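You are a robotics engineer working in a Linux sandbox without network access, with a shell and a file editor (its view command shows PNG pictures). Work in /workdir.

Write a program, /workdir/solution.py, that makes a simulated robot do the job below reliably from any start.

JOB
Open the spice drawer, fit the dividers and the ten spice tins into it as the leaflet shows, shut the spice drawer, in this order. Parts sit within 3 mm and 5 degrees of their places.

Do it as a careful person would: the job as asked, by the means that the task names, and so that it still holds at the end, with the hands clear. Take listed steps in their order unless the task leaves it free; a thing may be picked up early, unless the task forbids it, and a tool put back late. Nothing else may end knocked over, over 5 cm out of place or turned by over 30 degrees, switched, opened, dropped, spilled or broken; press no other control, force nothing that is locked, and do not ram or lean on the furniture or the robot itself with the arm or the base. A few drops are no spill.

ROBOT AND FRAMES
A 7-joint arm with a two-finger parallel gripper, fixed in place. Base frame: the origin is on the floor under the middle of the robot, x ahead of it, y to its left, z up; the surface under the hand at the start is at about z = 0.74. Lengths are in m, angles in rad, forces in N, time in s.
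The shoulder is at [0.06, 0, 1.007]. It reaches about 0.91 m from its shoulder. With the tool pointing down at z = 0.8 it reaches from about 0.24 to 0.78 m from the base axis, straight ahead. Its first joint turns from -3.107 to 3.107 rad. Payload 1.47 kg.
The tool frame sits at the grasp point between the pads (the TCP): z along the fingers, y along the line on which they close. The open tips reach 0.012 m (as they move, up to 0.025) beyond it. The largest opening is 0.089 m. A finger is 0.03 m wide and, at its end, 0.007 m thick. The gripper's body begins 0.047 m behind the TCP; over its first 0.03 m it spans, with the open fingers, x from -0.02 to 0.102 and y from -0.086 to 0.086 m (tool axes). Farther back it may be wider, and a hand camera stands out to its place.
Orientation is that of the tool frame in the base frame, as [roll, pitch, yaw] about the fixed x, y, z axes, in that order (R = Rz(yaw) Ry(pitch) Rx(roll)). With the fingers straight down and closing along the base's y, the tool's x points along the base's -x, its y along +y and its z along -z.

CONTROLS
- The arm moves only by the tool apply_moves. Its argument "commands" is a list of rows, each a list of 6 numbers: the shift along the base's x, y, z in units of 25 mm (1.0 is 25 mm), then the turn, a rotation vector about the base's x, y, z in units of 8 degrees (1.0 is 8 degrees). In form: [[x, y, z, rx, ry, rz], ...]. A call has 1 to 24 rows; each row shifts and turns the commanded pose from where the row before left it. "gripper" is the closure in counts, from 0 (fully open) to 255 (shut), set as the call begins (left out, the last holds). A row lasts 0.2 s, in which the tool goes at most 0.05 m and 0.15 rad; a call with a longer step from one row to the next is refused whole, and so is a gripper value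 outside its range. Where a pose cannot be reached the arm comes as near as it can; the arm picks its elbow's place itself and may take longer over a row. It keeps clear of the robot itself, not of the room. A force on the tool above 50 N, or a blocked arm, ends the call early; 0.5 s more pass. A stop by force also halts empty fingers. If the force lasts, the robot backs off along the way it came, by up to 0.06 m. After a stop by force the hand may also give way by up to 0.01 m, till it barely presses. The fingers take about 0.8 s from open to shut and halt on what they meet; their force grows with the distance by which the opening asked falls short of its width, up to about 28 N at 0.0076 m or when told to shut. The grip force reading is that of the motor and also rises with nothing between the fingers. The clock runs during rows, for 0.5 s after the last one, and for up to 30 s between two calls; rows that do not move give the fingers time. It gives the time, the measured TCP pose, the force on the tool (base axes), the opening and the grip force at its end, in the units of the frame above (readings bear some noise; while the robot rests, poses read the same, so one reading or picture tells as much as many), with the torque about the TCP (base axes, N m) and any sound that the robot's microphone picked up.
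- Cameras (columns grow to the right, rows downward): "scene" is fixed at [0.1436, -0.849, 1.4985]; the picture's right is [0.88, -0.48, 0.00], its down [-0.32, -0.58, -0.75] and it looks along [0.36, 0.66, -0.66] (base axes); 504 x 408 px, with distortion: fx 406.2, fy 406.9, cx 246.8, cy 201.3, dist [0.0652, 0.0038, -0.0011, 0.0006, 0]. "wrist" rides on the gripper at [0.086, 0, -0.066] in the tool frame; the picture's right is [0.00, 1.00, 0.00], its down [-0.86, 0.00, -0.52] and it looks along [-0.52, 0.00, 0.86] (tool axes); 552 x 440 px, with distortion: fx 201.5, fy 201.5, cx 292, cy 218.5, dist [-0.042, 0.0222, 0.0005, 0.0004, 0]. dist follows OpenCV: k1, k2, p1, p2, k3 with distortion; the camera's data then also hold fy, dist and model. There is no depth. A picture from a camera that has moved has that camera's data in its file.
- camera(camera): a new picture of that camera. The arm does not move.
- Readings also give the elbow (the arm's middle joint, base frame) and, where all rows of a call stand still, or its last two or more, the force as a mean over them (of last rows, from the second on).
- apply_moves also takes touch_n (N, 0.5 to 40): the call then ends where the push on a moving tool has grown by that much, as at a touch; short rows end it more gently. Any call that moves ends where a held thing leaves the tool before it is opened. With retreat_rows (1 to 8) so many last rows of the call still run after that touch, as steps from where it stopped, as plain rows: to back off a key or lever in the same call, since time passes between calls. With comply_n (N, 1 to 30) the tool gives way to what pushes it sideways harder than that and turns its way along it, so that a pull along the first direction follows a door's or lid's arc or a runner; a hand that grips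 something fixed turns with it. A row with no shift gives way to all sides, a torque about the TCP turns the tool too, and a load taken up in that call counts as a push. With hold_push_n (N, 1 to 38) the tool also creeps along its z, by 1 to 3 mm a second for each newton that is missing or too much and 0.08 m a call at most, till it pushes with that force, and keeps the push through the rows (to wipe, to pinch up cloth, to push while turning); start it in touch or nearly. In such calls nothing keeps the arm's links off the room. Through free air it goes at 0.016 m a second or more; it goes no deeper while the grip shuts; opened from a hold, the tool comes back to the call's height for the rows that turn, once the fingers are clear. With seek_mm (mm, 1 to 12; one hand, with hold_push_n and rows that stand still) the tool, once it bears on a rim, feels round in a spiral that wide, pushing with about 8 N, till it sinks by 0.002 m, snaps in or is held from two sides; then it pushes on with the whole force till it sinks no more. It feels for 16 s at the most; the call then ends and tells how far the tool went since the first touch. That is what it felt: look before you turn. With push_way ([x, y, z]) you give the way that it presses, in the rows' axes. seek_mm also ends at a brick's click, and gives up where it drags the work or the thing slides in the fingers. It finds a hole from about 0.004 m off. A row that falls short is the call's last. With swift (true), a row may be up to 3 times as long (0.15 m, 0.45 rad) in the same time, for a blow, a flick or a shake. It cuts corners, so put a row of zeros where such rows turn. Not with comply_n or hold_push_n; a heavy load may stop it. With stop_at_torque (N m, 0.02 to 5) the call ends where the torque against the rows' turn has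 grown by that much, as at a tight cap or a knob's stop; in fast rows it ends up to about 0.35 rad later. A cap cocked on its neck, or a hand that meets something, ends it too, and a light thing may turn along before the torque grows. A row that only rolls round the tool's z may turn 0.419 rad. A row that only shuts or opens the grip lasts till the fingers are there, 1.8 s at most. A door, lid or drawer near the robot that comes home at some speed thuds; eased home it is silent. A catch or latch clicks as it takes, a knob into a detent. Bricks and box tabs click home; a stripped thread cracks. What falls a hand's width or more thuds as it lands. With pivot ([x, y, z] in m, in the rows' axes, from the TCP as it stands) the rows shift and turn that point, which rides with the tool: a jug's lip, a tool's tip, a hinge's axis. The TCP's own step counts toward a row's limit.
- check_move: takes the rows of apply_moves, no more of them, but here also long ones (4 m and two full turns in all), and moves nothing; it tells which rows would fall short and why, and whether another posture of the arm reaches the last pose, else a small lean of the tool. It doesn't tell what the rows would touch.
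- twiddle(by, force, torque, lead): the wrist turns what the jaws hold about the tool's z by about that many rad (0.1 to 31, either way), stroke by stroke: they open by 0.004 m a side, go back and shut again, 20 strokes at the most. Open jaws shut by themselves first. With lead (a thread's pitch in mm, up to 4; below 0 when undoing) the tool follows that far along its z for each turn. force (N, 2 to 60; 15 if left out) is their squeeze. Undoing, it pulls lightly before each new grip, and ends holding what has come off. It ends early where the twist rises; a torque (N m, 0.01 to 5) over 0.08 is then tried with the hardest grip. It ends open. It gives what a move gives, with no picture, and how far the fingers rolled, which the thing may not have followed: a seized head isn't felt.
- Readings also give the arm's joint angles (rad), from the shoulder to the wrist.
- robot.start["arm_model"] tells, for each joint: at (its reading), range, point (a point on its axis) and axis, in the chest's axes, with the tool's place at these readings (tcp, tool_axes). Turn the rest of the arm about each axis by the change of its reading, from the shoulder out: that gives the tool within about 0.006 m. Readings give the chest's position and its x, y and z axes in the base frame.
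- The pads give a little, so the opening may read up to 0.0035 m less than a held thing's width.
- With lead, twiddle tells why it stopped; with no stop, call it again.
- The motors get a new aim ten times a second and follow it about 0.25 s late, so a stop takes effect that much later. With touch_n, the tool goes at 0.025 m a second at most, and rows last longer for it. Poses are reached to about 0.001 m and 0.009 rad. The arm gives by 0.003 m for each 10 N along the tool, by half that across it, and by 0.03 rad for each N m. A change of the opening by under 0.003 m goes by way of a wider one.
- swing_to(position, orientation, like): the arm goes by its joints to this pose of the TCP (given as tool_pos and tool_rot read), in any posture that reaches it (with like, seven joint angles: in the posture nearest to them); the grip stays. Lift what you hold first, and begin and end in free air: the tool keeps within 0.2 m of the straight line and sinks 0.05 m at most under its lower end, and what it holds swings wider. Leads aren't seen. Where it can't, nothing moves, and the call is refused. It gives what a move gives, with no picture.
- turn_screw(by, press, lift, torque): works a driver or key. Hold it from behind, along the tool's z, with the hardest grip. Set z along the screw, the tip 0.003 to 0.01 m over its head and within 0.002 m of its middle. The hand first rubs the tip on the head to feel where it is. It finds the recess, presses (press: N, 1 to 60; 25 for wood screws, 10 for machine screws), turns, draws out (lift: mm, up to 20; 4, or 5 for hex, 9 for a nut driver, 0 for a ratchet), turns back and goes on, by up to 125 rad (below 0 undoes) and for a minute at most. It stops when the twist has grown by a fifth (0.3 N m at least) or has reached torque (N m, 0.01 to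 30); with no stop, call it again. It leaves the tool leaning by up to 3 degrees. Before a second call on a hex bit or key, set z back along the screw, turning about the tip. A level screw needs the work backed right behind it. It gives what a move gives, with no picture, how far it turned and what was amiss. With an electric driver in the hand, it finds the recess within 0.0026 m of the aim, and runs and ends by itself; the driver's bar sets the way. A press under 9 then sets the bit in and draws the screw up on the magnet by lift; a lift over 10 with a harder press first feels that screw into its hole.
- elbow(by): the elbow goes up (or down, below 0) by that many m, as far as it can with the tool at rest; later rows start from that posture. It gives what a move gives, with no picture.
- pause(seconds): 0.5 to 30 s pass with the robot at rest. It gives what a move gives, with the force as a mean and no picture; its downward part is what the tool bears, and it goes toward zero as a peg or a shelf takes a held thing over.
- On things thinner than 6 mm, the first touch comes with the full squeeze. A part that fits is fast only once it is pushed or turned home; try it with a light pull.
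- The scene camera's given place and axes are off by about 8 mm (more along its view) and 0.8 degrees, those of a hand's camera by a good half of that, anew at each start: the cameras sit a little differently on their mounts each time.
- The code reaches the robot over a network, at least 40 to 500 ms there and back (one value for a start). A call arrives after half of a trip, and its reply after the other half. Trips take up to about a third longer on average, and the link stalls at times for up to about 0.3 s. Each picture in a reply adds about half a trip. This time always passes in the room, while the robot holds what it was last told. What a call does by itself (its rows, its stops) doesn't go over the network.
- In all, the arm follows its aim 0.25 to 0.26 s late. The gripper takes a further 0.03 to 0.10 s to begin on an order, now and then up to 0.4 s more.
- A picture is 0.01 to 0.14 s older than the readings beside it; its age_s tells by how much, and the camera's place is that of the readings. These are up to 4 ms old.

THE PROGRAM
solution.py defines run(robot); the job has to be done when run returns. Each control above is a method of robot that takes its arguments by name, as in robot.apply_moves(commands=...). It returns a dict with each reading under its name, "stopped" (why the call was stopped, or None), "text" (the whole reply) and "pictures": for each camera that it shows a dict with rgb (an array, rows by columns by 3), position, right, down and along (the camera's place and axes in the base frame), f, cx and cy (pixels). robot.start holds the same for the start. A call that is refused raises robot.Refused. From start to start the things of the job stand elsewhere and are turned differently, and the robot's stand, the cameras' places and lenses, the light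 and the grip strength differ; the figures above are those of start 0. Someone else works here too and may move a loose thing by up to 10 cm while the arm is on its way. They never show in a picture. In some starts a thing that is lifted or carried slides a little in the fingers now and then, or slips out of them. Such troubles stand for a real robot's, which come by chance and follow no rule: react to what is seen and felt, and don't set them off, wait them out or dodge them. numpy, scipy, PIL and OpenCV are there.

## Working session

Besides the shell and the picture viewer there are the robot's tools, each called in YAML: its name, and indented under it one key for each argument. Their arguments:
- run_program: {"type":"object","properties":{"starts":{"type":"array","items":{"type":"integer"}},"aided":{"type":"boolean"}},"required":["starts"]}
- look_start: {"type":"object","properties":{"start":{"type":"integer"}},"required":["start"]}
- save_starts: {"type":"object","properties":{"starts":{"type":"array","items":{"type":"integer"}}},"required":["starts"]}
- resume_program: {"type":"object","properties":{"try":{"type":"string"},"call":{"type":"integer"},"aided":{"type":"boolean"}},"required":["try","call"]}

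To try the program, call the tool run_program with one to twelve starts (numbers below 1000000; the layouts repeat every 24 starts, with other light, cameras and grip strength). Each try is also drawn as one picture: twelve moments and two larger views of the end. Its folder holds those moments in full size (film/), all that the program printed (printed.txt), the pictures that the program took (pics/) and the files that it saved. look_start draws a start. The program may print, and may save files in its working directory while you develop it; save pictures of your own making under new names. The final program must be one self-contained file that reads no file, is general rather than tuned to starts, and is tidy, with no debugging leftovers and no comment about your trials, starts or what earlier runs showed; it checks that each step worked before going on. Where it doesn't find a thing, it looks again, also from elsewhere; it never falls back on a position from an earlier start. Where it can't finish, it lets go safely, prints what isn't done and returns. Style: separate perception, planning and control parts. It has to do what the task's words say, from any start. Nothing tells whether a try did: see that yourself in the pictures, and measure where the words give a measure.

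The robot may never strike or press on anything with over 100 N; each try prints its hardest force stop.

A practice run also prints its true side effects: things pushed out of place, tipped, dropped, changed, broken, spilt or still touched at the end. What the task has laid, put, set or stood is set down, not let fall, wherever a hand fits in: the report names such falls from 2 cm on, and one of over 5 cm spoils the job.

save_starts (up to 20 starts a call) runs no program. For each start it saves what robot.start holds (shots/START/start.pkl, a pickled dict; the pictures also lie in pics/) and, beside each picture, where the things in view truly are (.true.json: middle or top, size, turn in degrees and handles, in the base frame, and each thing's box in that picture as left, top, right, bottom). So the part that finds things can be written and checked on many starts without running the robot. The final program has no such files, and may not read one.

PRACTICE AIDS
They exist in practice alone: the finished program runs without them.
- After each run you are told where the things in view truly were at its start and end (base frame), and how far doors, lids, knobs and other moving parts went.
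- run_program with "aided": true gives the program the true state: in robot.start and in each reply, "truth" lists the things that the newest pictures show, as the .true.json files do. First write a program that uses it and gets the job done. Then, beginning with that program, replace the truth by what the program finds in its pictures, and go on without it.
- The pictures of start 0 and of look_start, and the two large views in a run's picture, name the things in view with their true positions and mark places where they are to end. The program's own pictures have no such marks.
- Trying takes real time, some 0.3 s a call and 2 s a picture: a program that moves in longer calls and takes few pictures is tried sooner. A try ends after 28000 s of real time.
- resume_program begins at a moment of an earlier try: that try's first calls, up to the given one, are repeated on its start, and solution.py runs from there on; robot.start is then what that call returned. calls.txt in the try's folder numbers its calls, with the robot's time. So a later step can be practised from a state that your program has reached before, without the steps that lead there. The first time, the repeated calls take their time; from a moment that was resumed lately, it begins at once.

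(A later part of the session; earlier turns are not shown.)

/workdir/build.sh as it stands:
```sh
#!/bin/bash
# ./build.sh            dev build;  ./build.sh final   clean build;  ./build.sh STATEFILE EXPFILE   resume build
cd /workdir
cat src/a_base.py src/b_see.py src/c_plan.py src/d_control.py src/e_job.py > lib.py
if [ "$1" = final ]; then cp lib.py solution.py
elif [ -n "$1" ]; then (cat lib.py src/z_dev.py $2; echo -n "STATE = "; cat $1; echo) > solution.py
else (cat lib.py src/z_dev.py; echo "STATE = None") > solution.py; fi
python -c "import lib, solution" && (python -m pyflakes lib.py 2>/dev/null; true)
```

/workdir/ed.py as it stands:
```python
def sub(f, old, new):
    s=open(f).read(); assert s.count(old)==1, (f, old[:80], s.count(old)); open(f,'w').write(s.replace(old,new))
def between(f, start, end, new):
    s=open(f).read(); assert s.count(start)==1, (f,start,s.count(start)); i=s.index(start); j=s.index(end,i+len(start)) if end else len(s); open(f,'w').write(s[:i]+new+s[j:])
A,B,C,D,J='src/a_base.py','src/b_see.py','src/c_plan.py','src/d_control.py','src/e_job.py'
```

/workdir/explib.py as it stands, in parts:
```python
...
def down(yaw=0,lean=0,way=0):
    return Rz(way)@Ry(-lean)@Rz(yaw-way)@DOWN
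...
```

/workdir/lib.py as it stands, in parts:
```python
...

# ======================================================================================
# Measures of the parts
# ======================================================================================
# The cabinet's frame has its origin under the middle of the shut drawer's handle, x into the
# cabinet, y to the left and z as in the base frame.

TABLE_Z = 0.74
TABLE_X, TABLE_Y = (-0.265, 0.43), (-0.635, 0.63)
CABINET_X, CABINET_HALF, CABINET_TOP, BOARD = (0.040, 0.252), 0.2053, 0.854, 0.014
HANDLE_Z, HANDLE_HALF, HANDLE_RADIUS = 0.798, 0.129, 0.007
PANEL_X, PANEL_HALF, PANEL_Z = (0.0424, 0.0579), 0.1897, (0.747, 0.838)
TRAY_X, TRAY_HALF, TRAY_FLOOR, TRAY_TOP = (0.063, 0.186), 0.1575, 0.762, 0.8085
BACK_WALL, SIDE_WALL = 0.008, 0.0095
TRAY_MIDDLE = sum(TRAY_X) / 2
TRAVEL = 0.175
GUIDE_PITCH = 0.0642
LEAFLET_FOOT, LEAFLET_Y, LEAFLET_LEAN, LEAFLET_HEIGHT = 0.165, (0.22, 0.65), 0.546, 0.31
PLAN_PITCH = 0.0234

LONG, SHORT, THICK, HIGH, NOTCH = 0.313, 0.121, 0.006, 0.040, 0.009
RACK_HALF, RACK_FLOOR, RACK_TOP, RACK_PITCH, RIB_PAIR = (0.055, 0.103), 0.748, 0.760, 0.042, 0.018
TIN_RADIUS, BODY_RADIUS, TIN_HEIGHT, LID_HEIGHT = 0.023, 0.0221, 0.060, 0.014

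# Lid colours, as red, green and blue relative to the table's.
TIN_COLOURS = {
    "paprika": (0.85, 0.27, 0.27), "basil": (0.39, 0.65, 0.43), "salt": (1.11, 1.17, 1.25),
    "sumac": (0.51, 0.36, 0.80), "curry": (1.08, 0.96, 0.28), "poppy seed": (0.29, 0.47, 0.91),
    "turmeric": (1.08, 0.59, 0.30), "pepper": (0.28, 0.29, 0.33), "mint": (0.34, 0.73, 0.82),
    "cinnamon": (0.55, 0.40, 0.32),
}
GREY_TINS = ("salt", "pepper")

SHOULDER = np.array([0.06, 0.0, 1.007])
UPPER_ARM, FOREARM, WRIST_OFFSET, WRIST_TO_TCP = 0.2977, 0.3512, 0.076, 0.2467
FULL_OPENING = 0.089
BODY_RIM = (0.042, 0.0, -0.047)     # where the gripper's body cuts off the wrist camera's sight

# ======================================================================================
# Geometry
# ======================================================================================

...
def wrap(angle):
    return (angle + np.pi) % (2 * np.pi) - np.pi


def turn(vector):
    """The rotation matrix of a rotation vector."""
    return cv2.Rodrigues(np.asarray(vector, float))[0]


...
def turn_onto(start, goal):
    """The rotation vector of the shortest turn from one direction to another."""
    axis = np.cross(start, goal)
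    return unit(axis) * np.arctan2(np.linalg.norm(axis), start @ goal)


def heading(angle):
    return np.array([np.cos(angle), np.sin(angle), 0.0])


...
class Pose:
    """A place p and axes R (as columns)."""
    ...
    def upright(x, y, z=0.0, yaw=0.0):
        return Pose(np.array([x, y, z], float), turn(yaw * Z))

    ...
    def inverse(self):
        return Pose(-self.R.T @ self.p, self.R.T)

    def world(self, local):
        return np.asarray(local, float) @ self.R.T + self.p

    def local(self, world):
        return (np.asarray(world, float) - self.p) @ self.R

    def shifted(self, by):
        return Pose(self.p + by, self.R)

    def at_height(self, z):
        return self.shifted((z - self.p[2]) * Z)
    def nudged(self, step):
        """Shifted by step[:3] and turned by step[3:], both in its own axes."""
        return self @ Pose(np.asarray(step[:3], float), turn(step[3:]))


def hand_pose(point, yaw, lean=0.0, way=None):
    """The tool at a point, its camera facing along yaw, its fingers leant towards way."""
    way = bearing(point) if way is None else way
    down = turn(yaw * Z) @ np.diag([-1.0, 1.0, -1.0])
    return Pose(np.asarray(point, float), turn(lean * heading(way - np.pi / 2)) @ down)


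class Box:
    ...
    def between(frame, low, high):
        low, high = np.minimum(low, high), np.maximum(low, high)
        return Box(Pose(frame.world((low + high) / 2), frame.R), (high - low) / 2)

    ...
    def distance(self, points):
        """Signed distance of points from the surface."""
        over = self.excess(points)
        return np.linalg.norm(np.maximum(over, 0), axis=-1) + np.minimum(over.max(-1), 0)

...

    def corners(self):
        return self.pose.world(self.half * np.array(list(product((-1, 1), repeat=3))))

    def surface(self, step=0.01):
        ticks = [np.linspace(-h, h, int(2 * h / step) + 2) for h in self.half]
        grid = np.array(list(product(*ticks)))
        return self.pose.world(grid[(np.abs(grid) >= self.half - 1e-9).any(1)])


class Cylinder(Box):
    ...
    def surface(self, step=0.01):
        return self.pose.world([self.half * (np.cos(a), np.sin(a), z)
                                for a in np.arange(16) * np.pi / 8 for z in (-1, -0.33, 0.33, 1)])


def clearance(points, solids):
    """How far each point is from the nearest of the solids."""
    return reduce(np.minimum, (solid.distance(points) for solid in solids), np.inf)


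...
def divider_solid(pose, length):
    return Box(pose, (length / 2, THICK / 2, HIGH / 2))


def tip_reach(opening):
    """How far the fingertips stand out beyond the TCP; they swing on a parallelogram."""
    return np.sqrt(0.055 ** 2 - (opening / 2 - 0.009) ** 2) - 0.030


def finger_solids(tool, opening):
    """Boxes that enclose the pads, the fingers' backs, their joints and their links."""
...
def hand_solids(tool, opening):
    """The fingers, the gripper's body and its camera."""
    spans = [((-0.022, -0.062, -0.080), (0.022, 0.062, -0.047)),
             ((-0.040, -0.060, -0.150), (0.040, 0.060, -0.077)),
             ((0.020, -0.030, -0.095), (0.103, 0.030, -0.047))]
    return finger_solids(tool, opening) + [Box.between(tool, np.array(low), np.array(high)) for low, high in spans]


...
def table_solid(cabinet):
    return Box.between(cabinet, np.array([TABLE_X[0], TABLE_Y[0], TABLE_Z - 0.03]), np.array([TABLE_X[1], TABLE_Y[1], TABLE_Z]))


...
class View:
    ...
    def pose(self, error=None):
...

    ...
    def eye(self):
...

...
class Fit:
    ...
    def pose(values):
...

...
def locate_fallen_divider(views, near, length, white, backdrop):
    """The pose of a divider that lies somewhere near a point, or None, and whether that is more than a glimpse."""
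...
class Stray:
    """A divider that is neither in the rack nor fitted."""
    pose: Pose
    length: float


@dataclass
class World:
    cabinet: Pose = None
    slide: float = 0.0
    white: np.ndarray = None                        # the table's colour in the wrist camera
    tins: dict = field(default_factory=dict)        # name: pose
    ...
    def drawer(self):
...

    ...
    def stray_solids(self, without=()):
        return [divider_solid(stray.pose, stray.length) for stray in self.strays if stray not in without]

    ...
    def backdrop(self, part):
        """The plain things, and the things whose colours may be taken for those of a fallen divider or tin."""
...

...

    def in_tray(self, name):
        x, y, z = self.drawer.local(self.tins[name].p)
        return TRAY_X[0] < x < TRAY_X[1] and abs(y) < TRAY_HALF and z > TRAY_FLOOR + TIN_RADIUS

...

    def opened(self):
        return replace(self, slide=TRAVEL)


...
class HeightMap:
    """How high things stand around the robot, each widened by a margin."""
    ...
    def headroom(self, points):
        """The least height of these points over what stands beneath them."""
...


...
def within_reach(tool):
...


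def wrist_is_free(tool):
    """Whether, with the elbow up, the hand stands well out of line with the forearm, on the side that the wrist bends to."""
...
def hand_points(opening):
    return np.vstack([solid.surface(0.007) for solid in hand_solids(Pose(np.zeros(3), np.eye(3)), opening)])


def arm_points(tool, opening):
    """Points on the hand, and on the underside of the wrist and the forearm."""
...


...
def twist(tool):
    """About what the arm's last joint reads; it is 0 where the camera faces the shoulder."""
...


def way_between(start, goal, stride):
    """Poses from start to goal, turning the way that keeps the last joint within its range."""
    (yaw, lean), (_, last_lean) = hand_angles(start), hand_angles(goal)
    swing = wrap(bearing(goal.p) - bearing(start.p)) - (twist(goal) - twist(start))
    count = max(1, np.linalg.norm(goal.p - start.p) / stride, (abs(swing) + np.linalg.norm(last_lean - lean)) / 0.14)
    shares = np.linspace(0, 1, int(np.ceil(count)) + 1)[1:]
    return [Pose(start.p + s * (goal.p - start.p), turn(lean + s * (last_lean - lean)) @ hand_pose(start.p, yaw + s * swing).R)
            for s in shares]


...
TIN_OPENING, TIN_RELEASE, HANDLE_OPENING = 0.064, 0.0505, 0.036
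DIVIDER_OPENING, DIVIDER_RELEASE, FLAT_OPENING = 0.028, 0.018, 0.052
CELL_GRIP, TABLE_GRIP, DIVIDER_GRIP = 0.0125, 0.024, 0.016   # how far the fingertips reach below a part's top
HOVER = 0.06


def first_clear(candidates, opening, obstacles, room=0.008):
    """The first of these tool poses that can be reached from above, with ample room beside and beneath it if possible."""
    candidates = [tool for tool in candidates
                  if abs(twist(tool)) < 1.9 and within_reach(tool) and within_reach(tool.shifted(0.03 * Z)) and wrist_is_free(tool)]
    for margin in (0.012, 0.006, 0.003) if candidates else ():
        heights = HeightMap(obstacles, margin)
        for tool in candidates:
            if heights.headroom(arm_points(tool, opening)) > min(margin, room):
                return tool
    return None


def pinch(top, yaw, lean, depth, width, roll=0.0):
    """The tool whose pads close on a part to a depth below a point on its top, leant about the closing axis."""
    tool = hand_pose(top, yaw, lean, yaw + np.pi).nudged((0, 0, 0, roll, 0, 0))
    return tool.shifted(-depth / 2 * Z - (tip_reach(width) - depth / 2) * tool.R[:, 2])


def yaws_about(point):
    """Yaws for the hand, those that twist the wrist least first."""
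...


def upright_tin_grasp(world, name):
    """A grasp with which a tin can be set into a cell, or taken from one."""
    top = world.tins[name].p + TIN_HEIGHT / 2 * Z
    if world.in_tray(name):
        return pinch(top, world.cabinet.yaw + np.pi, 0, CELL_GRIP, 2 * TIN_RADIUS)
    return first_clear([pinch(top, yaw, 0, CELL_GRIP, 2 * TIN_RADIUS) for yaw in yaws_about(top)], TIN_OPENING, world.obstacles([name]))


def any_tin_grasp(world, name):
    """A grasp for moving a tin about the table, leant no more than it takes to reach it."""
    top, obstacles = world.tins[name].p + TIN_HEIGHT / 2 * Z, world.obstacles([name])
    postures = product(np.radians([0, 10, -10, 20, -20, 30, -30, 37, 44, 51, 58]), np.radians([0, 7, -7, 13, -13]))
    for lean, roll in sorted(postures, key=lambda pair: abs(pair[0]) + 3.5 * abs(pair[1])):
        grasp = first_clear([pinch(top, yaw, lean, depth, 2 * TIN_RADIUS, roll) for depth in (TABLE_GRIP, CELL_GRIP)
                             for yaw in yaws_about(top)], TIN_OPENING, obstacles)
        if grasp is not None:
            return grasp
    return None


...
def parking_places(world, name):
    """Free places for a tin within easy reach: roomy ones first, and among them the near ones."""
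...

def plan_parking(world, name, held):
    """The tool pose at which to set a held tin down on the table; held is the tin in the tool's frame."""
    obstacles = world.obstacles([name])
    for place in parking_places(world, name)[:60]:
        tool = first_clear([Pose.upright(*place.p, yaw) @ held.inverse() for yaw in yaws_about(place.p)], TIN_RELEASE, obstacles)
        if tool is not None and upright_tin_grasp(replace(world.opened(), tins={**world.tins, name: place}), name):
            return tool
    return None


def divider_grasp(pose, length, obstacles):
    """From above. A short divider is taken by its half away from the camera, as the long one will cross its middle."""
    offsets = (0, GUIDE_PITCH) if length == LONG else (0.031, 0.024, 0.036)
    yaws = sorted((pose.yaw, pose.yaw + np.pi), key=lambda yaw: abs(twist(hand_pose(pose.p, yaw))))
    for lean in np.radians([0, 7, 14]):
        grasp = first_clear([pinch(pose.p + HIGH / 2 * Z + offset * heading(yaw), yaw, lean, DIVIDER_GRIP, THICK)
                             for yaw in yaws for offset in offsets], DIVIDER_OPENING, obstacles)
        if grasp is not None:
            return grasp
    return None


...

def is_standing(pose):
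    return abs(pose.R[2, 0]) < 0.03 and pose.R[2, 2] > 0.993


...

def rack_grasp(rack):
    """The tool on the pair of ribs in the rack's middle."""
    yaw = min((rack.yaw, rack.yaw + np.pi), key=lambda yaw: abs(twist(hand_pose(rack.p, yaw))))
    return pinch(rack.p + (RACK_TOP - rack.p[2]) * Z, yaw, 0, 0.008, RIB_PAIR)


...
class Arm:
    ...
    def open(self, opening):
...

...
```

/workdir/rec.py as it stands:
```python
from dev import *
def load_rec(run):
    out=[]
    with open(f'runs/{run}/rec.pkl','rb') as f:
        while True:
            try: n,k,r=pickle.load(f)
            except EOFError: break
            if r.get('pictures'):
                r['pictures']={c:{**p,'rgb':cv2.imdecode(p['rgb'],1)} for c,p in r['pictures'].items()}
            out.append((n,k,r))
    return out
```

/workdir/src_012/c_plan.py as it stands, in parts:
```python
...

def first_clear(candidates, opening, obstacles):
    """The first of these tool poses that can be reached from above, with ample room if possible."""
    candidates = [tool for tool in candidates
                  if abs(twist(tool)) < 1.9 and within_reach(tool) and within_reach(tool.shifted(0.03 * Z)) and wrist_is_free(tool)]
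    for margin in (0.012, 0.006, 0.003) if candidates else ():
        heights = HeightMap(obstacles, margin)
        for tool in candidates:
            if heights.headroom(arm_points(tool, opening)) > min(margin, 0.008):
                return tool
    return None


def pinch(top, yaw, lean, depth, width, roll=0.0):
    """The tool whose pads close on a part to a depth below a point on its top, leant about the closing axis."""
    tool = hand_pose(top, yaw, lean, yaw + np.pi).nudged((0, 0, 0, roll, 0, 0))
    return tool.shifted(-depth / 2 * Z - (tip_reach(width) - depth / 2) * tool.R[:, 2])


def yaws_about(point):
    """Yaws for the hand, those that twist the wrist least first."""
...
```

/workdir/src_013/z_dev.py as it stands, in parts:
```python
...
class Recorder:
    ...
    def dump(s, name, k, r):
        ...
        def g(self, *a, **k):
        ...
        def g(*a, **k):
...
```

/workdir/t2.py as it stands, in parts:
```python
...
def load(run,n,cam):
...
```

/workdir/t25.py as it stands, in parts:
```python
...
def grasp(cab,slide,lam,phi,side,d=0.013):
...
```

```bash
cd /workdir && cat > p3.py <<'E'
from ed import *
# ---- geometry
sub(A,'''def hand_pose(point, yaw, lean=0.0, way=None):''','''def backed_off(tool, by):
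    return tool.shifted(-by * tool.R[:, 2])


def hand_pose(point, yaw, lean=0.0, way=None):''')
sub(A,'''    def corners(self):''','''    def shifted(self, by):
        return type(self)(self.pose.shifted(by), self.half)

    def corners(self):''')
sub(A,'''        return self.pose.world([self.half * (np.cos(a), np.sin(a), z)
                                for a in np.arange(16) * np.pi / 8 for z in (-1, -0.33, 0.33, 1)])''','''        return self.pose.world([self.half * (np.cos(a), np.sin(a), z)
                                for a in np.arange(16) * np.pi / 8 for z in np.linspace(-1, 1, int(2 * self.half[2] / step) + 2)])''')
# ---- world
sub(C,'''    pose: Pose
    length: float

''','''    pose: Pose
    length: float
    awkward: bool = False       # whether it has resisted being taken as it stands

    @property
    def solid(self):
        return divider_solid(self.pose, self.length)

''')
sub(C,'return [divider_solid(stray.pose, stray.length) for stray in self.strays if stray not in without]','return [stray.solid for stray in self.strays if stray not in without]')
between(C,'    def in_tray(self, name):','    def opened(self):','''    def in_tray(self, pose):
        x, y, z = self.drawer.local(pose.p)
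        return TRAY_X[0] < x < TRAY_X[1] and abs(y) < TRAY_HALF and TRAY_FLOOR < z < CABINET_TOP

    def move_drawer(self, slide):
        def carried(pose):
            return pose.shifted((self.slide - slide) * self.cabinet.R[:, 0]) if self.in_tray(pose) else pose

        self.tins = {name: carried(pose) for name, pose in self.tins.items()}
        for stray in self.strays:
            stray.pose = carried(stray.pose)
        self.slide = slide

''')
sub(C,'''    return np.vstack([solid.surface(0.007) for solid in hand_solids(Pose(np.zeros(3), np.eye(3)), opening)])''',
'''    """Points on the hand in the tool's frame, closer together on the fingers."""
    return np.vstack([solid.surface(0.004 if k < 4 else 0.007) for k, solid in enumerate(hand_solids(Pose.upright(0, 0), opening))])


@lru_cache(maxsize=None)
def pad_points(opening):
    return np.vstack([solid.surface(0.004) for solid in finger_solids(Pose.upright(0, 0), opening)[:2]])''')
sub(C,'''def way_between(start, goal, stride):''','''def suits_arm(tool, most_twist=1.9):
    """Whether the arm can take up this pose, and lift a part from it."""
    return abs(twist(tool)) < most_twist and within_reach(tool) and within_reach(tool.shifted(0.03 * Z)) and wrist_is_free(tool)


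def way_between(start, goal, stride):''')
sub(C,'''DIVIDER_OPENING, DIVIDER_RELEASE, FLAT_OPENING = 0.028, 0.018, 0.052
CELL_GRIP, TABLE_GRIP, DIVIDER_GRIP = 0.0125, 0.024, 0.016   # how far the fingertips reach below a part's top
HOVER = 0.06
''','''DIVIDER_OPENING, DIVIDER_RELEASE, FLAT_OPENING = 0.028, 0.018, 0.052
CELL_GRIP, TABLE_GRIP, DIVIDER_GRIP = 0.0125, 0.024, 0.021   # how far the fingertips reach below a part's top
HOVER = 0.06
''')
between(C,'def first_clear(candidates','def pinch(','''def first_clear(candidates, opening, obstacles):
    """The first of these tool poses that can be reached from above, with ample room beside and beneath it if possible."""
    candidates = list(filter(suits_arm, candidates))
    for margin in (0.012, 0.006, 0.003) if candidates else ():
        heights = HeightMap(obstacles, margin)
        for tool in candidates:
            if heights.headroom(arm_points(tool, opening)) > min(margin, 0.008):
                return tool
    return None


def has_way(tool, opening, solids):
    """Whether the hand can come to a pose along its own axis, however closely it passes the solids."""
    return suits_arm(tool, 2.5) and within_reach(backed_off(tool, HOVER)) and all(
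        clearance(arm_points(backed_off(tool, by), opening), solids).min() > room
        for by, room in ((0, 0.001), (HOVER, 0.005), (0.012, 0.001), (0.03, 0.001)))


''')
between(C,'def upright_tin_grasp(world, name):','def any_tin_grasp','''def is_upright(pose):
    return pose.R[2, 2] > 0.999


def upright_tin_grasp(world, name):
    """A grasp with which a tin can be set into a cell, or taken from one."""
    top = world.tins[name].p + TIN_HEIGHT / 2 * Z
    if not is_upright(world.tins[name]):
        return None
    if world.in_tray(world.tins[name]):
        return pinch(top, world.cabinet.yaw + np.pi, 0, CELL_GRIP, 2 * TIN_RADIUS)
    return first_clear([pinch(top, yaw, 0, CELL_GRIP, 2 * TIN_RADIUS) for yaw in yaws_about(top)], TIN_OPENING, world.obstacles([name]))


''')
sub(C,'''    """A grasp for moving a tin about the table, leant no more than it takes to reach it."""
    top, obstacles = world.tins[name].p + TIN_HEIGHT / 2 * Z, world.obstacles([name])
''','''    """A grasp for moving an upright tin about the table, leant no more than it takes to reach it."""
    if not is_upright(world.tins[name]):
        return None
    top, obstacles = world.tins[name].p + TIN_HEIGHT / 2 * Z, world.obstacles([name])
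''')
between(C,'def plan_parking(world, name, held):','def divider_grasp(','''def righting_lean(axis):
    """How far the hand has to lean, its camera uppermost, till a held tin with this axis in the tool's frame is upright."""
    return wrap(np.arctan2(axis[0], -axis[2]) - 0.35) + 0.35


def resting_tilts(held):
    """Tilts at which a held tin may be let go: one from which it comes to stand, if the hand leans far enough, and one to lie."""
    lean = righting_lean(held.R[:, 2])
    standing, lying = (lean - np.clip(lean - rest, *LEAN_RANGE) for rest in (0, np.copysign(np.pi / 2, lean)))
    return [standing, lying] if abs(standing) < MOST_TILT else [lying]


def can_be_righted(pose, obstacles):
    """Whether the hand can take a tin that lies here from the side of its lid."""
    return has_way(pinch(pose.p + 0.012 * Z, np.arctan2(-pose.R[1, 2], -pose.R[0, 2]), -0.45, 0.024, 2 * TIN_RADIUS), TIN_OPENING, obstacles)


def plan_parking(world, name, held):
    """The tool pose at which to set a held tin down on the table; held is the tin in the tool's frame."""
    obstacles, places = world.obstacles([name]), parking_places(world, name)
    for tilt, place in product(resting_tilts(held), places[:40] + places[40::12][:60]):
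        height = TABLE_Z + abs(np.cos(tilt)) * TIN_HEIGHT / 2 + abs(np.sin(tilt)) * TIN_RADIUS
        poses = [Pose.upright(*place.p[:2], height, yaw).nudged((0, 0, 0, 0, -tilt, 0)) for yaw in yaws_about(place.p)]
        tool = first_clear([pose @ held.inverse() for pose in poses if abs(tilt) < MOST_TILT or can_be_righted(pose, obstacles)],
                           TIN_RELEASE, obstacles)
        if tool is not None and upright_tin_grasp(replace(world.opened(), tins={**world.tins, name: place}), name):
            return tool
    return None


''')
sub(C,'HOVER = 0.06\n','''HOVER = 0.06
LEAN_RANGE = (-0.45, 1.02)      # of the hand over a surface, from camera lowest to camera uppermost
MOST_TILT = 0.38                # from which a tin that is let go safely comes to stand
''')
# ---- fallen parts
s=open(C).read()
i,j=s.index('def is_standing(pose):'),s.index('def rack_grasp(rack):')
s=s[:i]+s[j:]
s+='''

# ======================================================================================
# Planning: parts that have fallen
# ======================================================================================

RANDOM = np.random.default_rng(0)
JUT, LEDGE_GRIP = 0.016, 0.015      # how far a divider juts out from the drawer's front, and how much of it is then gripped


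@dataclass
class Grasp:
    tool: Pose
    opening: float
    width: float        # of what comes between the pads
    cost: float


def is_standing(pose):
    return abs(pose.R[2, 0]) < 0.03 and pose.R[2, 2] > 0.993


def sits_in(pose, place):
    """Whether a divider stands in the guides of a place, at whatever depth."""
    ends = place.local(pose.world([(-SHORT / 2, 0, 0), (0, 0, 0), (SHORT / 2, 0, 0)]))
    return pose.R[2, 2] > 0.99 and np.abs(ends[:, 1]).max() < 0.003 and abs(ends[1, 0]) < 0.009 and ends[:, 2].max() < HIGH / 2


def variations(*sizes, count):
    """Rows of random numbers up to these sizes, of either sign; many of them are zero."""
    return RANDOM.uniform(-1, 1, (count, len(sizes))) * (RANDOM.random((count, len(sizes))) < 0.6) * sizes


def grasps_on_divider(solid):
    """Grasps across a divider's thickness from either edge, and across its height from either face."""
    for entry, closing, width, cost in ((Z, Y, THICK, 0.0), (-Z, Y, THICK, 1.5), (Y, Z, HIGH, 0.3), (-Y, Z, HIGH, 0.3)):
        side = solid.pose @ Pose(entry * solid.half, np.column_stack([np.cross(entry, closing), closing, -entry]))
        depth, sizes, openings = ((0.019, (solid.half[0] + 0.003, 0.005, 0.009, 0.5, 0.8), (0.014, 0.02, 0.028)) if width == THICK else
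                                  (0.002, (solid.half[0] - 0.008, 0.003, 0, 0.2, 0.8), (0.046, 0.05, 0.056)))
        for along, aside, shallow, roll, pitch in variations(*sizes, count=4000 if side.R[2, 2] < -0.05 else 0):
            frame = side.nudged((along, aside, 0, 0, 0, RANDOM.integers(2) * np.pi)).nudged((0, 0, 0, roll, pitch, 0))
            if pitch > -0.35:
                yield Grasp(backed_off(frame, tip_reach(width) - depth + abs(shallow)), RANDOM.choice(openings), width,
                            cost + np.abs([along, aside, shallow, roll, pitch]) @ (5, 20, 50, 1.5, 1))


def grasps_on_tin(solid):
    """Grasps across a tin's girth; those after which it can be stood up at once cost less."""
    axis = solid.pose.R[:, 2]
    free_yaw = 0.3 / max(np.hypot(*axis[:2]), 0.1)
    for along, aside, shallow, roll, lean, skew in variations(0.028, 0.006, 0.007, 0.25, 1.0, free_yaw, count=6000):
        yaw = np.arctan2(axis[1], axis[0]) + RANDOM.integers(2) * np.pi + skew
        frame = hand_pose(solid.pose.p + (along + 0.005) * axis, yaw, lean, yaw + np.pi).nudged((0, aside, 0, roll, 0, 0))
        needed = righting_lean(axis @ frame.R)
        tilt = abs(needed - np.clip(needed, *LEAN_RANGE))
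        cost = 3 * tilt if tilt < MOST_TILT - 0.05 else 2 + abs(abs(needed) - np.pi / 2)
        yield Grasp(backed_off(frame, tip_reach(2 * TIN_RADIUS) - 0.012 + abs(shallow)), RANDOM.choice((0.052, 0.057, 0.066)), 2 * TIN_RADIUS,
                    cost + np.abs([along, aside, shallow, roll, axis @ frame.R[:, 1]]) @ (25, 20, 50, 2, 2))


def clear_grasps(grasps, solid, obstacles):
    """Those grasps on a part that the hand has a way to: the cheap, upright and roomy ones first."""
    grasps = [grasp for grasp in grasps if grasp.tool.R[2, 2] < -0.55]
    if grasps:
        solids = [solid, *obstacles]
        near = [other for other in solids if other.distance(solid.pose.p) < solid.half.max() + 0.06]
        rooms = clearance(np.array([grasp.tool.world(pad_points(grasp.opening)) for grasp in grasps]), near).min(1)
        costs = [grasp.cost + 2 * grasp.tool.R[2, 2] + 0.1 * abs(twist(grasp.tool)) for grasp in grasps] - 250 * np.minimum(rooms, 0.006)
        yield from (grasps[k] for k in np.argsort(costs) if rooms[k] > 0.001 and has_way(grasps[k].tool, grasps[k].opening, solids))


def plan_grasp(solid, obstacles):
    """The best grasp on a divider or tin however it lies, or None."""
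    return next(clear_grasps((grasps_on_tin if isinstance(solid, Cylinder) else grasps_on_divider)(solid), solid, obstacles), None)


def pushes_on(solid, way):
    """Poses of the shut fingertips just behind a part, from which they can push it along a level way."""
    points, across = solid.surface(0.005), np.cross(Z, way)
    behind = points[(solid.distance(points - 0.004 * way) > 0.002) & (solid.distance(points - 0.003 * Z) < 0.001)]
    for aside, lean in variations(1, 0.6, count=1500):
        point, quarters = RANDOM.choice(behind), RANDOM.integers(4)
        deep, wide = np.roll((0.015, 0.007), quarters)
        tips = point - (deep + 0.005) * way + aside * (wide - 0.002) * across - 0.004 * Z
        tool = hand_pose(tips, np.arctan2(way[1], way[0]) + quarters * np.pi / 2, lean, RANDOM.integers(4) * np.pi / 4 + solid.pose.yaw)
        yield Grasp(backed_off(tool, tip_reach(0)), 0.0, 0.0, 20 * abs((point - solid.pose.p) @ across) + 15 * point[2] + 0.3 * abs(aside))


def plan_push(solid, obstacles):
    """A start and a stroke for pushing a cramped part, if possible unhindered and to where it can be gripped; or None."""
    points, longest = solid.surface(0.005), solid.pose.R[:, solid.half.argmax()]

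    def hindered(stroke):
        swept = points + np.linspace(0, 1, 12)[:, None, None] * stroke
        return any(other.distance(swept).min() < min(other.distance(points).min(), 0) - 0.002 for other in obstacles)

    pushes = []
    for length, quarters in product((0.025, 0.05), (0, 2, 1, 3)):
        way = heading(np.arctan2(longest[1], longest[0]) + quarters * np.pi / 2)
        start = next((push for push in clear_grasps(pushes_on(solid, way), solid, obstacles) if all(
            has_way(push.tool.shifted(gone * way), 0.0, obstacles) for gone in np.arange(length + 0.005, 0, -0.01))), None)
        if start is not None:
            free = not hindered(length * way)
            if free and plan_grasp(solid.shifted(length * way), obstacles):
                return start, (length + 0.005) * way
            pushes.append((free + RANDOM.random(), (start, (length + 0.005) * way)))
    return max(pushes, default=(0, None), key=lambda pair: pair[0])[1]


def squared_up(held, width):
    """A part's pose in the tool's frame once the pads have centred it and turned it parallel to them."""
    if width > HIGH:
        return Pose(held.p * (1, 0, 1), turn(-righting_lean(held.R[:, 2]) * Y) @ np.diag([-1.0, 1.0, -1.0]))
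    across = held.R[:, np.abs(held.R[1]).argmax()]
    pads, swing = (tip_reach(width) - 0.006) * Z, turn(turn_onto(across, np.sign(across[1]) * Y))
    return Pose((pads + swing @ (held.p - pads)) * (1, 0, 1), swing @ held.R)


def abreast(cabinet, limit):
    """The y in the cabinet's frame that is nearest to the robot, within a limit."""
    return float(np.clip(cabinet.local(SHOULDER)[1], -limit, limit))


def ledge_place(world, length, held):
    """A divider that is held flat, laid along the top of the drawer's front with its upper edge jutting over the tray."""
    normal = -np.sign(held.R[2, 1]) * Z
    middle = (PANEL_X[1] + JUT - HIGH / 2, abreast(world.cabinet, PANEL_HALF - length / 2), PANEL_Z[1] + THICK / 2)
    return world.drawer @ Pose(np.array(middle), np.column_stack([np.cross(normal, X), normal, X]))


def ledge_grasps(world, place):
    """Tools and openings by which the hand reaches back over the tray for that jutting edge, and tips it up as it shuts."""
    corner = world.drawer.world((PANEL_X[0], world.drawer.local(place.p)[1], PANEL_Z[1]))
    tools = [hand_pose(corner, world.cabinet.yaw + side * np.pi / 2, np.radians(55), world.cabinet.yaw + np.pi) for side in (1, -1)]
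    tool = min(tools, key=lambda tool: abs(twist(tool)))
    for tipped, opening in zip(np.radians([-9, 8, 20, 30]), (0.032, 0.026, 0.018, 0.011)):
        edge = (np.ptp(PANEL_X) + JUT) * world.drawer.R @ (np.cos(tipped), 0, np.sin(tipped))
        yield tool.shifted(edge).nudged((0, np.sign(tool.R[2, 1]) * opening / 2, LEDGE_GRIP - tip_reach(opening), 0, 0, 0)), opening


def standing_place(world, length, held):
    """A free place on the cabinet's top at which to let go of a held divider: upright, or, if it is upside down, so that it lies down."""
    roll = 0.0 if held.R[2, 2] < 0 else np.pi - 0.6
    for x in (0.065, 0.1, 0.135):
        middle = np.array([x, abreast(world.cabinet, CABINET_HALF - length / 2), CABINET_TOP + HIGH / 2 * abs(np.cos(roll))])
        places = [world.cabinet @ Pose(middle, turn(roll * Y) @ turn(side * np.pi / 2 * Z)) for side in (1, -1)]
        if clearance(places[0].p, world.stray_solids()) > 0.03:
            break
    return min(places, key=lambda place: abs(twist(place @ held.inverse())))
'''
open(C,'w').write(s)
E
python p3.py && ./build.sh && cat > t63.py <<'E'
from st import *
import lib
D=pickle.load(open('fallen13.pkl','rb'))
def show(g,pose): return f"w{g.width*1e3:.0f} o{g.opening*1e3:.0f} in part {pose.local(g.tool.p)*1e3} tilt {np.degrees(np.arccos(-g.tool.R[2,2])):.0f} twist {twist(g.tool):.1f} cost {g.cost:.2f}"
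try: P=pickle.load(open('fallen13_poses.pkl','rb'))
except FileNotFoundError:
    P=[locate_fallen_divider(d['V'],d['p'],d['length'],d['w'].white,d['w'].backdrop(Stray(None,0))) for d in D]; pickle.dump(P,open('fallen13_poses.pkl','wb'))
for k in range(int(sys.argv[1]),len(D),int(sys.argv[2])):
    d=D[k]; w=d['w']; p,sure=P[k]
    if not sure: print(k,d['run'],d['n'],'glimpse',p and p.p,d['T']['centre']); continue
    if is_standing(p) and divider_grasp(p,d['length'],w.obstacles()): continue
    solid=divider_solid(p,d['length']); obs=w.obstacles()+[table_solid(w.cabinet)]; t=time.time(); g=plan_grasp(solid,obs)
    if g: print(k,d['run'][9:],d['n'],p.R[2],show(g,p),'room %.1f'%(clearance(arm_points(g.tool,g.opening),obs+[solid]).min()*1e3),'%.0fs'%(time.time()-t),flush=True)
    else:
        r=plan_push(solid,obs); print(k,d['run'][9:],d['n'],p.R[2],'PUSH',r and (show(r[0],p),r[1]@p.R*1e3),'%.0fs'%(time.time()-t),flush=True)
E
python t63.py 100 1;  (python t63.py 0 2 > m1.txt &  python t63.py 1 2 > m2.txt; wait); cat m1.txt m2.txt | sort -n | sed 's/  */ /g' | cut -c1-200
```

```text
Still running in the background as job /tmp/bash_jobs.1000/c60ad1b9015c (pid 6004).
```

```bash
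cd /workdir && cat /tmp/bash_jobs.1000/c60ad1b9015c/stdout | tail -80; cat /tmp/bash_jobs.1000/c60ad1b9015c/stderr | tail; wc -l src/*.py; cat t63.py
```

```text
0 1 103 [ 0.11 -0.99 0.08] w40 o56 in part [ 0. -24.89 0. ] tilt 8 twist -1.2 cost 0.30 room 8.0 5s
1 1 172 [0.1 0.25 0.96] w6 o20 in part [ 0. -0. 25.67] tilt 15 twist 0.4 cost 0.00 room 7.0 4s
5 10 142 [ 0.04 -0.09 0.99] w6 o20 in part [-0. 0. 25.67] tilt 6 twist 1.0 cost 0.00 room 7.0 3s
6 10 196 [0.08 0.31 0.95] w6 o28 in part [12.97 0. 25.66] tilt 18 twist 0.3 cost 0.11 room 1.9 5s
8 12 106 [0. 1. 0.] w40 o56 in part [-74.09 24.89 1.1 ] tilt 1 twist 0.7 cost 0.72 room 6.0 3s
9 013_start12 130 glimpse [ 0.41 -0.03 0.82] [0.41, 0.039, 0.8]
10 14 116 [0.01 0.94 0.34] w40 o56 in part [-75.98 24.89 -0. ] tilt 20 twist 1.0 cost 0.68 room 8.0 4s
11 14 237 [ 0. -1. 0.] w40 o56 in part [ -0. -24.89 -0. ] tilt 0 twist 0.8 cost 0.30 room 8.0 2s
12 14 305 [ 0. -0. 1.] w6 o20 in part [-50.55 2.21 33.27] tilt 0 twist -2.4 cost 0.68 room 1.9 7s
13 16 105 [ 0. -0.41 0.91] w6 o20 in part [80.9 0. 26.3] tilt 24 twist 0.7 cost 0.44 room 7.0 5s
14 16 152 [ 0. -1. -0.] w40 o56 in part [ 0. -24.89 -0. ] tilt 0 twist 0.6 cost 0.30 room 7.2 3s
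15 16 212 [ 0. -0. 1.] w6 o14 in part [ 0. 0. 27.67] tilt 0 twist 0.4 cost 0.10 room 1.2 5s
16 16 227 [-0. -1. -0.] w40 o56 in part [ 0. -24.89 -0. ] tilt 0 twist 0.5 cost 0.30 room 7.6 2s
17 16 276 [ 0. -0. 1.] w6 o14 in part [ 0. -2.56 25.66] tilt 3 twist 0.4 cost 0.12 room 1.2 11s
18 17 115 [ 0.02 -0.88 0.48] w40 o56 in part [-95.67 -24.52 4. ] tilt 18 twist 0.4 cost 1.05 room 4.6 6s
19 17 165 [ 0. -1. -0.] w40 o56 in part [ 0. -24.89 0. ] tilt 0 twist 0.3 cost 0.30 room 8.0 2s
20 17 221 [ 0.69 -0.67 0.28] w40 o50 in part [ 3.89 -24.54 0.79] tilt 39 twist -0.9 cost 0.49 room 1.3 11s
21 19 82 [ 0.14 -0.06 0.99] w6 o28 in part [-0. -0. 25.67] tilt 9 twist -1.4 cost 0.00 room 11.0 4s
22 19 141 [ 0. 1. -0.] w40 o56 in part [ 0. 24.89 2.67] tilt 0 twist 1.2 cost 0.35 room 4.9 3s
23 19 172 [ 0. 1. -0.] w40 o56 in part [ 0. 24.89 -0. ] tilt 0 twist 1.2 cost 0.30 room 6.9 2s
24 19 191 [ 0.15 -0.31 0.94] w6 o14 in part [62.14 -0. 32.56] tilt 20 twist 0.7 cost 0.66 room 1.1 5s
25 013_start19 223 glimpse [0.14 0.48 0.77] [0.151, 0.49, 0.767]
28 2 231 [-0.06 -1. -0.02] w40 o56 in part [ 0. -24.89 0. ] tilt 4 twist -0.1 cost 0.30 room 7.3 4s
29 2 298 [ 0. 1. -0.] w40 o56 in part [ 0. 24.89 2.97] tilt 0 twist 0.1 cost 0.36 room 4.6 3s
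30 2 326 [0. 1. 0.] w40 o56 in part [ 0. 24.89 -0. ] tilt 0 twist 0.1 cost 0.30 room 8.0 3s
31 2 342 [0. 1. 0.] w40 o56 in part [ 0. 24.89 0. ] tilt 0 twist 0.4 cost 0.30 room 7.7 3s
32 21 105 [0.53 0.06 0.85] w6 o20 in part [ 2.03 -0. 25.29] tilt 11 twist 0.4 cost 0.37 room 4.4 4s
34 21 237 [ 0. -1. 0.] w40 o56 in part [ 0. -24.89 0. ] tilt 0 twist 0.2 cost 0.30 room 8.0 4s
36 3 106 [ 0. -0. 1.] w6 o20 in part [-92.98 0. 25.67] tilt 0 twist 1.5 cost 0.46 room 7.0 4s
37 3 182 [-0.05 0.39 0.92] w6 o28 in part [ 0. 2.89 28.62] tilt 5 twist 1.4 cost 0.66 room 5.3 4s
38 3 196 [0.01 0.15 0.99] w6 o28 in part [ 0. -3.46 25.65] tilt 4 twist -1.8 cost 0.21 room 5.3 4s
39 5 112 [0.01 0.66 0.75] w6 o28 in part [-109.94 1.47 25.5 ] tilt 27 twist 0.8 cost 0.93 room 6.1 8s
40 5 164 [0.01 0.59 0.81] w6 o28 in part [ 0. 5.14 30.47] tilt 10 twist 0.6 cost 0.98 room 3.3 4s
41 5 180 [-0.02 0.29 0.96] w6 o28 in part [-54.52 1.43 25.49] tilt 3 twist 0.7 cost 0.65 room 4.6 3s
42 5 209 [0.01 0.34 0.94] w6 o28 in part [-49.15 -3.31 28.03] tilt 14 twist 0.7 cost 0.59 room 4.2 3s
43 5 225 [0. 0.15 0.99] w6 o28 in part [-55.72 -1.53 25.61] tilt 0 twist 0.7 cost 0.54 room 5.3 3s
45 5 274 [-0. 0. 1.] w6 o28 in part [ 0. -4.73 26.24] tilt 0 twist 0.6 cost 0.12 room 2.5 2s
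46 7 91 [0.33 0.92 0.21] w40 o56 in part [14.2 24.89 0.25] tilt 23 twist 1.4 cost 0.38 room 2.1 5s
47 7 112 [0.31 0.94 0.14] w40 o56 in part [ 0. 24.89 0. ] tilt 20 twist 1.5 cost 0.30 room 8.0 5s
49 7 213 [ 0. 1. -0.] w40 o56 in part [-5.28 24.89 2.99] tilt 0 twist 0.3 cost 0.39 room 4.6 3s
50 7 249 [ 0. 1. -0.] w40 o56 in part [ 4.2 24.89 2.95] tilt 0 twist 0.3 cost 0.38 room 4.8 2s
51 7 277 [0. 1. 0.] w40 o56 in part [ 0. 24.89 0. ] tilt 0 twist 0.3 cost 0.30 room 7.9 2s
52 7 415 [ 0.39 -0.91 0.12] w40 o56 in part [ 37. -23.23 -2.5 ] tilt 7 twist -1.9 cost 0.89 room 2.6 16s
   294 src/a_base.py
   706 src/b_see.py
   537 src/c_plan.py
   122 src/d_control.py
   597 src/e_job.py
   122 src/z_dev.py
  2378 total
from st import *
import lib
D=pickle.load(open('fallen13.pkl','rb'))
def show(g,pose): return f"w{g.width*1e3:.0f} o{g.opening*1e3:.0f} in part {pose.local(g.tool.p)*1e3} tilt {np.degrees(np.arccos(-g.tool.R[2,2])):.0f} twist {twist(g.tool):.1f} cost {g.cost:.2f}"
try: P=pickle.load(open('fallen13_poses.pkl','rb'))
except FileNotFoundError:
    P=[locate_fallen_divider(d['V'],d['p'],d['length'],d['w'].white,d['w'].backdrop(Stray(None,0))) for d in D]; pickle.dump(P,open('fallen13_poses.pkl','wb'))
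for k in range(int(sys.argv[1]),len(D),int(sys.argv[2])):
    d=D[k]; w=d['w']; p,sure=P[k]
    if not sure: print(k,d['run'],d['n'],'glimpse',p and p.p,d['T']['centre']); continue
    if is_standing(p) and divider_grasp(p,d['length'],w.obstacles()): continue
    solid=divider_solid(p,d['length']); obs=w.obstacles()+[table_solid(w.cabinet)]; t=time.time(); g=plan_grasp(solid,obs)
    if g: print(k,d['run'][9:],d['n'],p.R[2],show(g,p),'room %.1f'%(clearance(arm_points(g.tool,g.opening),obs+[solid]).min()*1e3),'%.0fs'%(time.time()-t),flush=True)
    else:
        r=plan_push(solid,obs); print(k,d['run'][9:],d['n'],p.R[2],'PUSH',r and (show(r[0],p),r[1]@p.R*1e3),'%.0fs'%(time.time()-t),flush=True)
```

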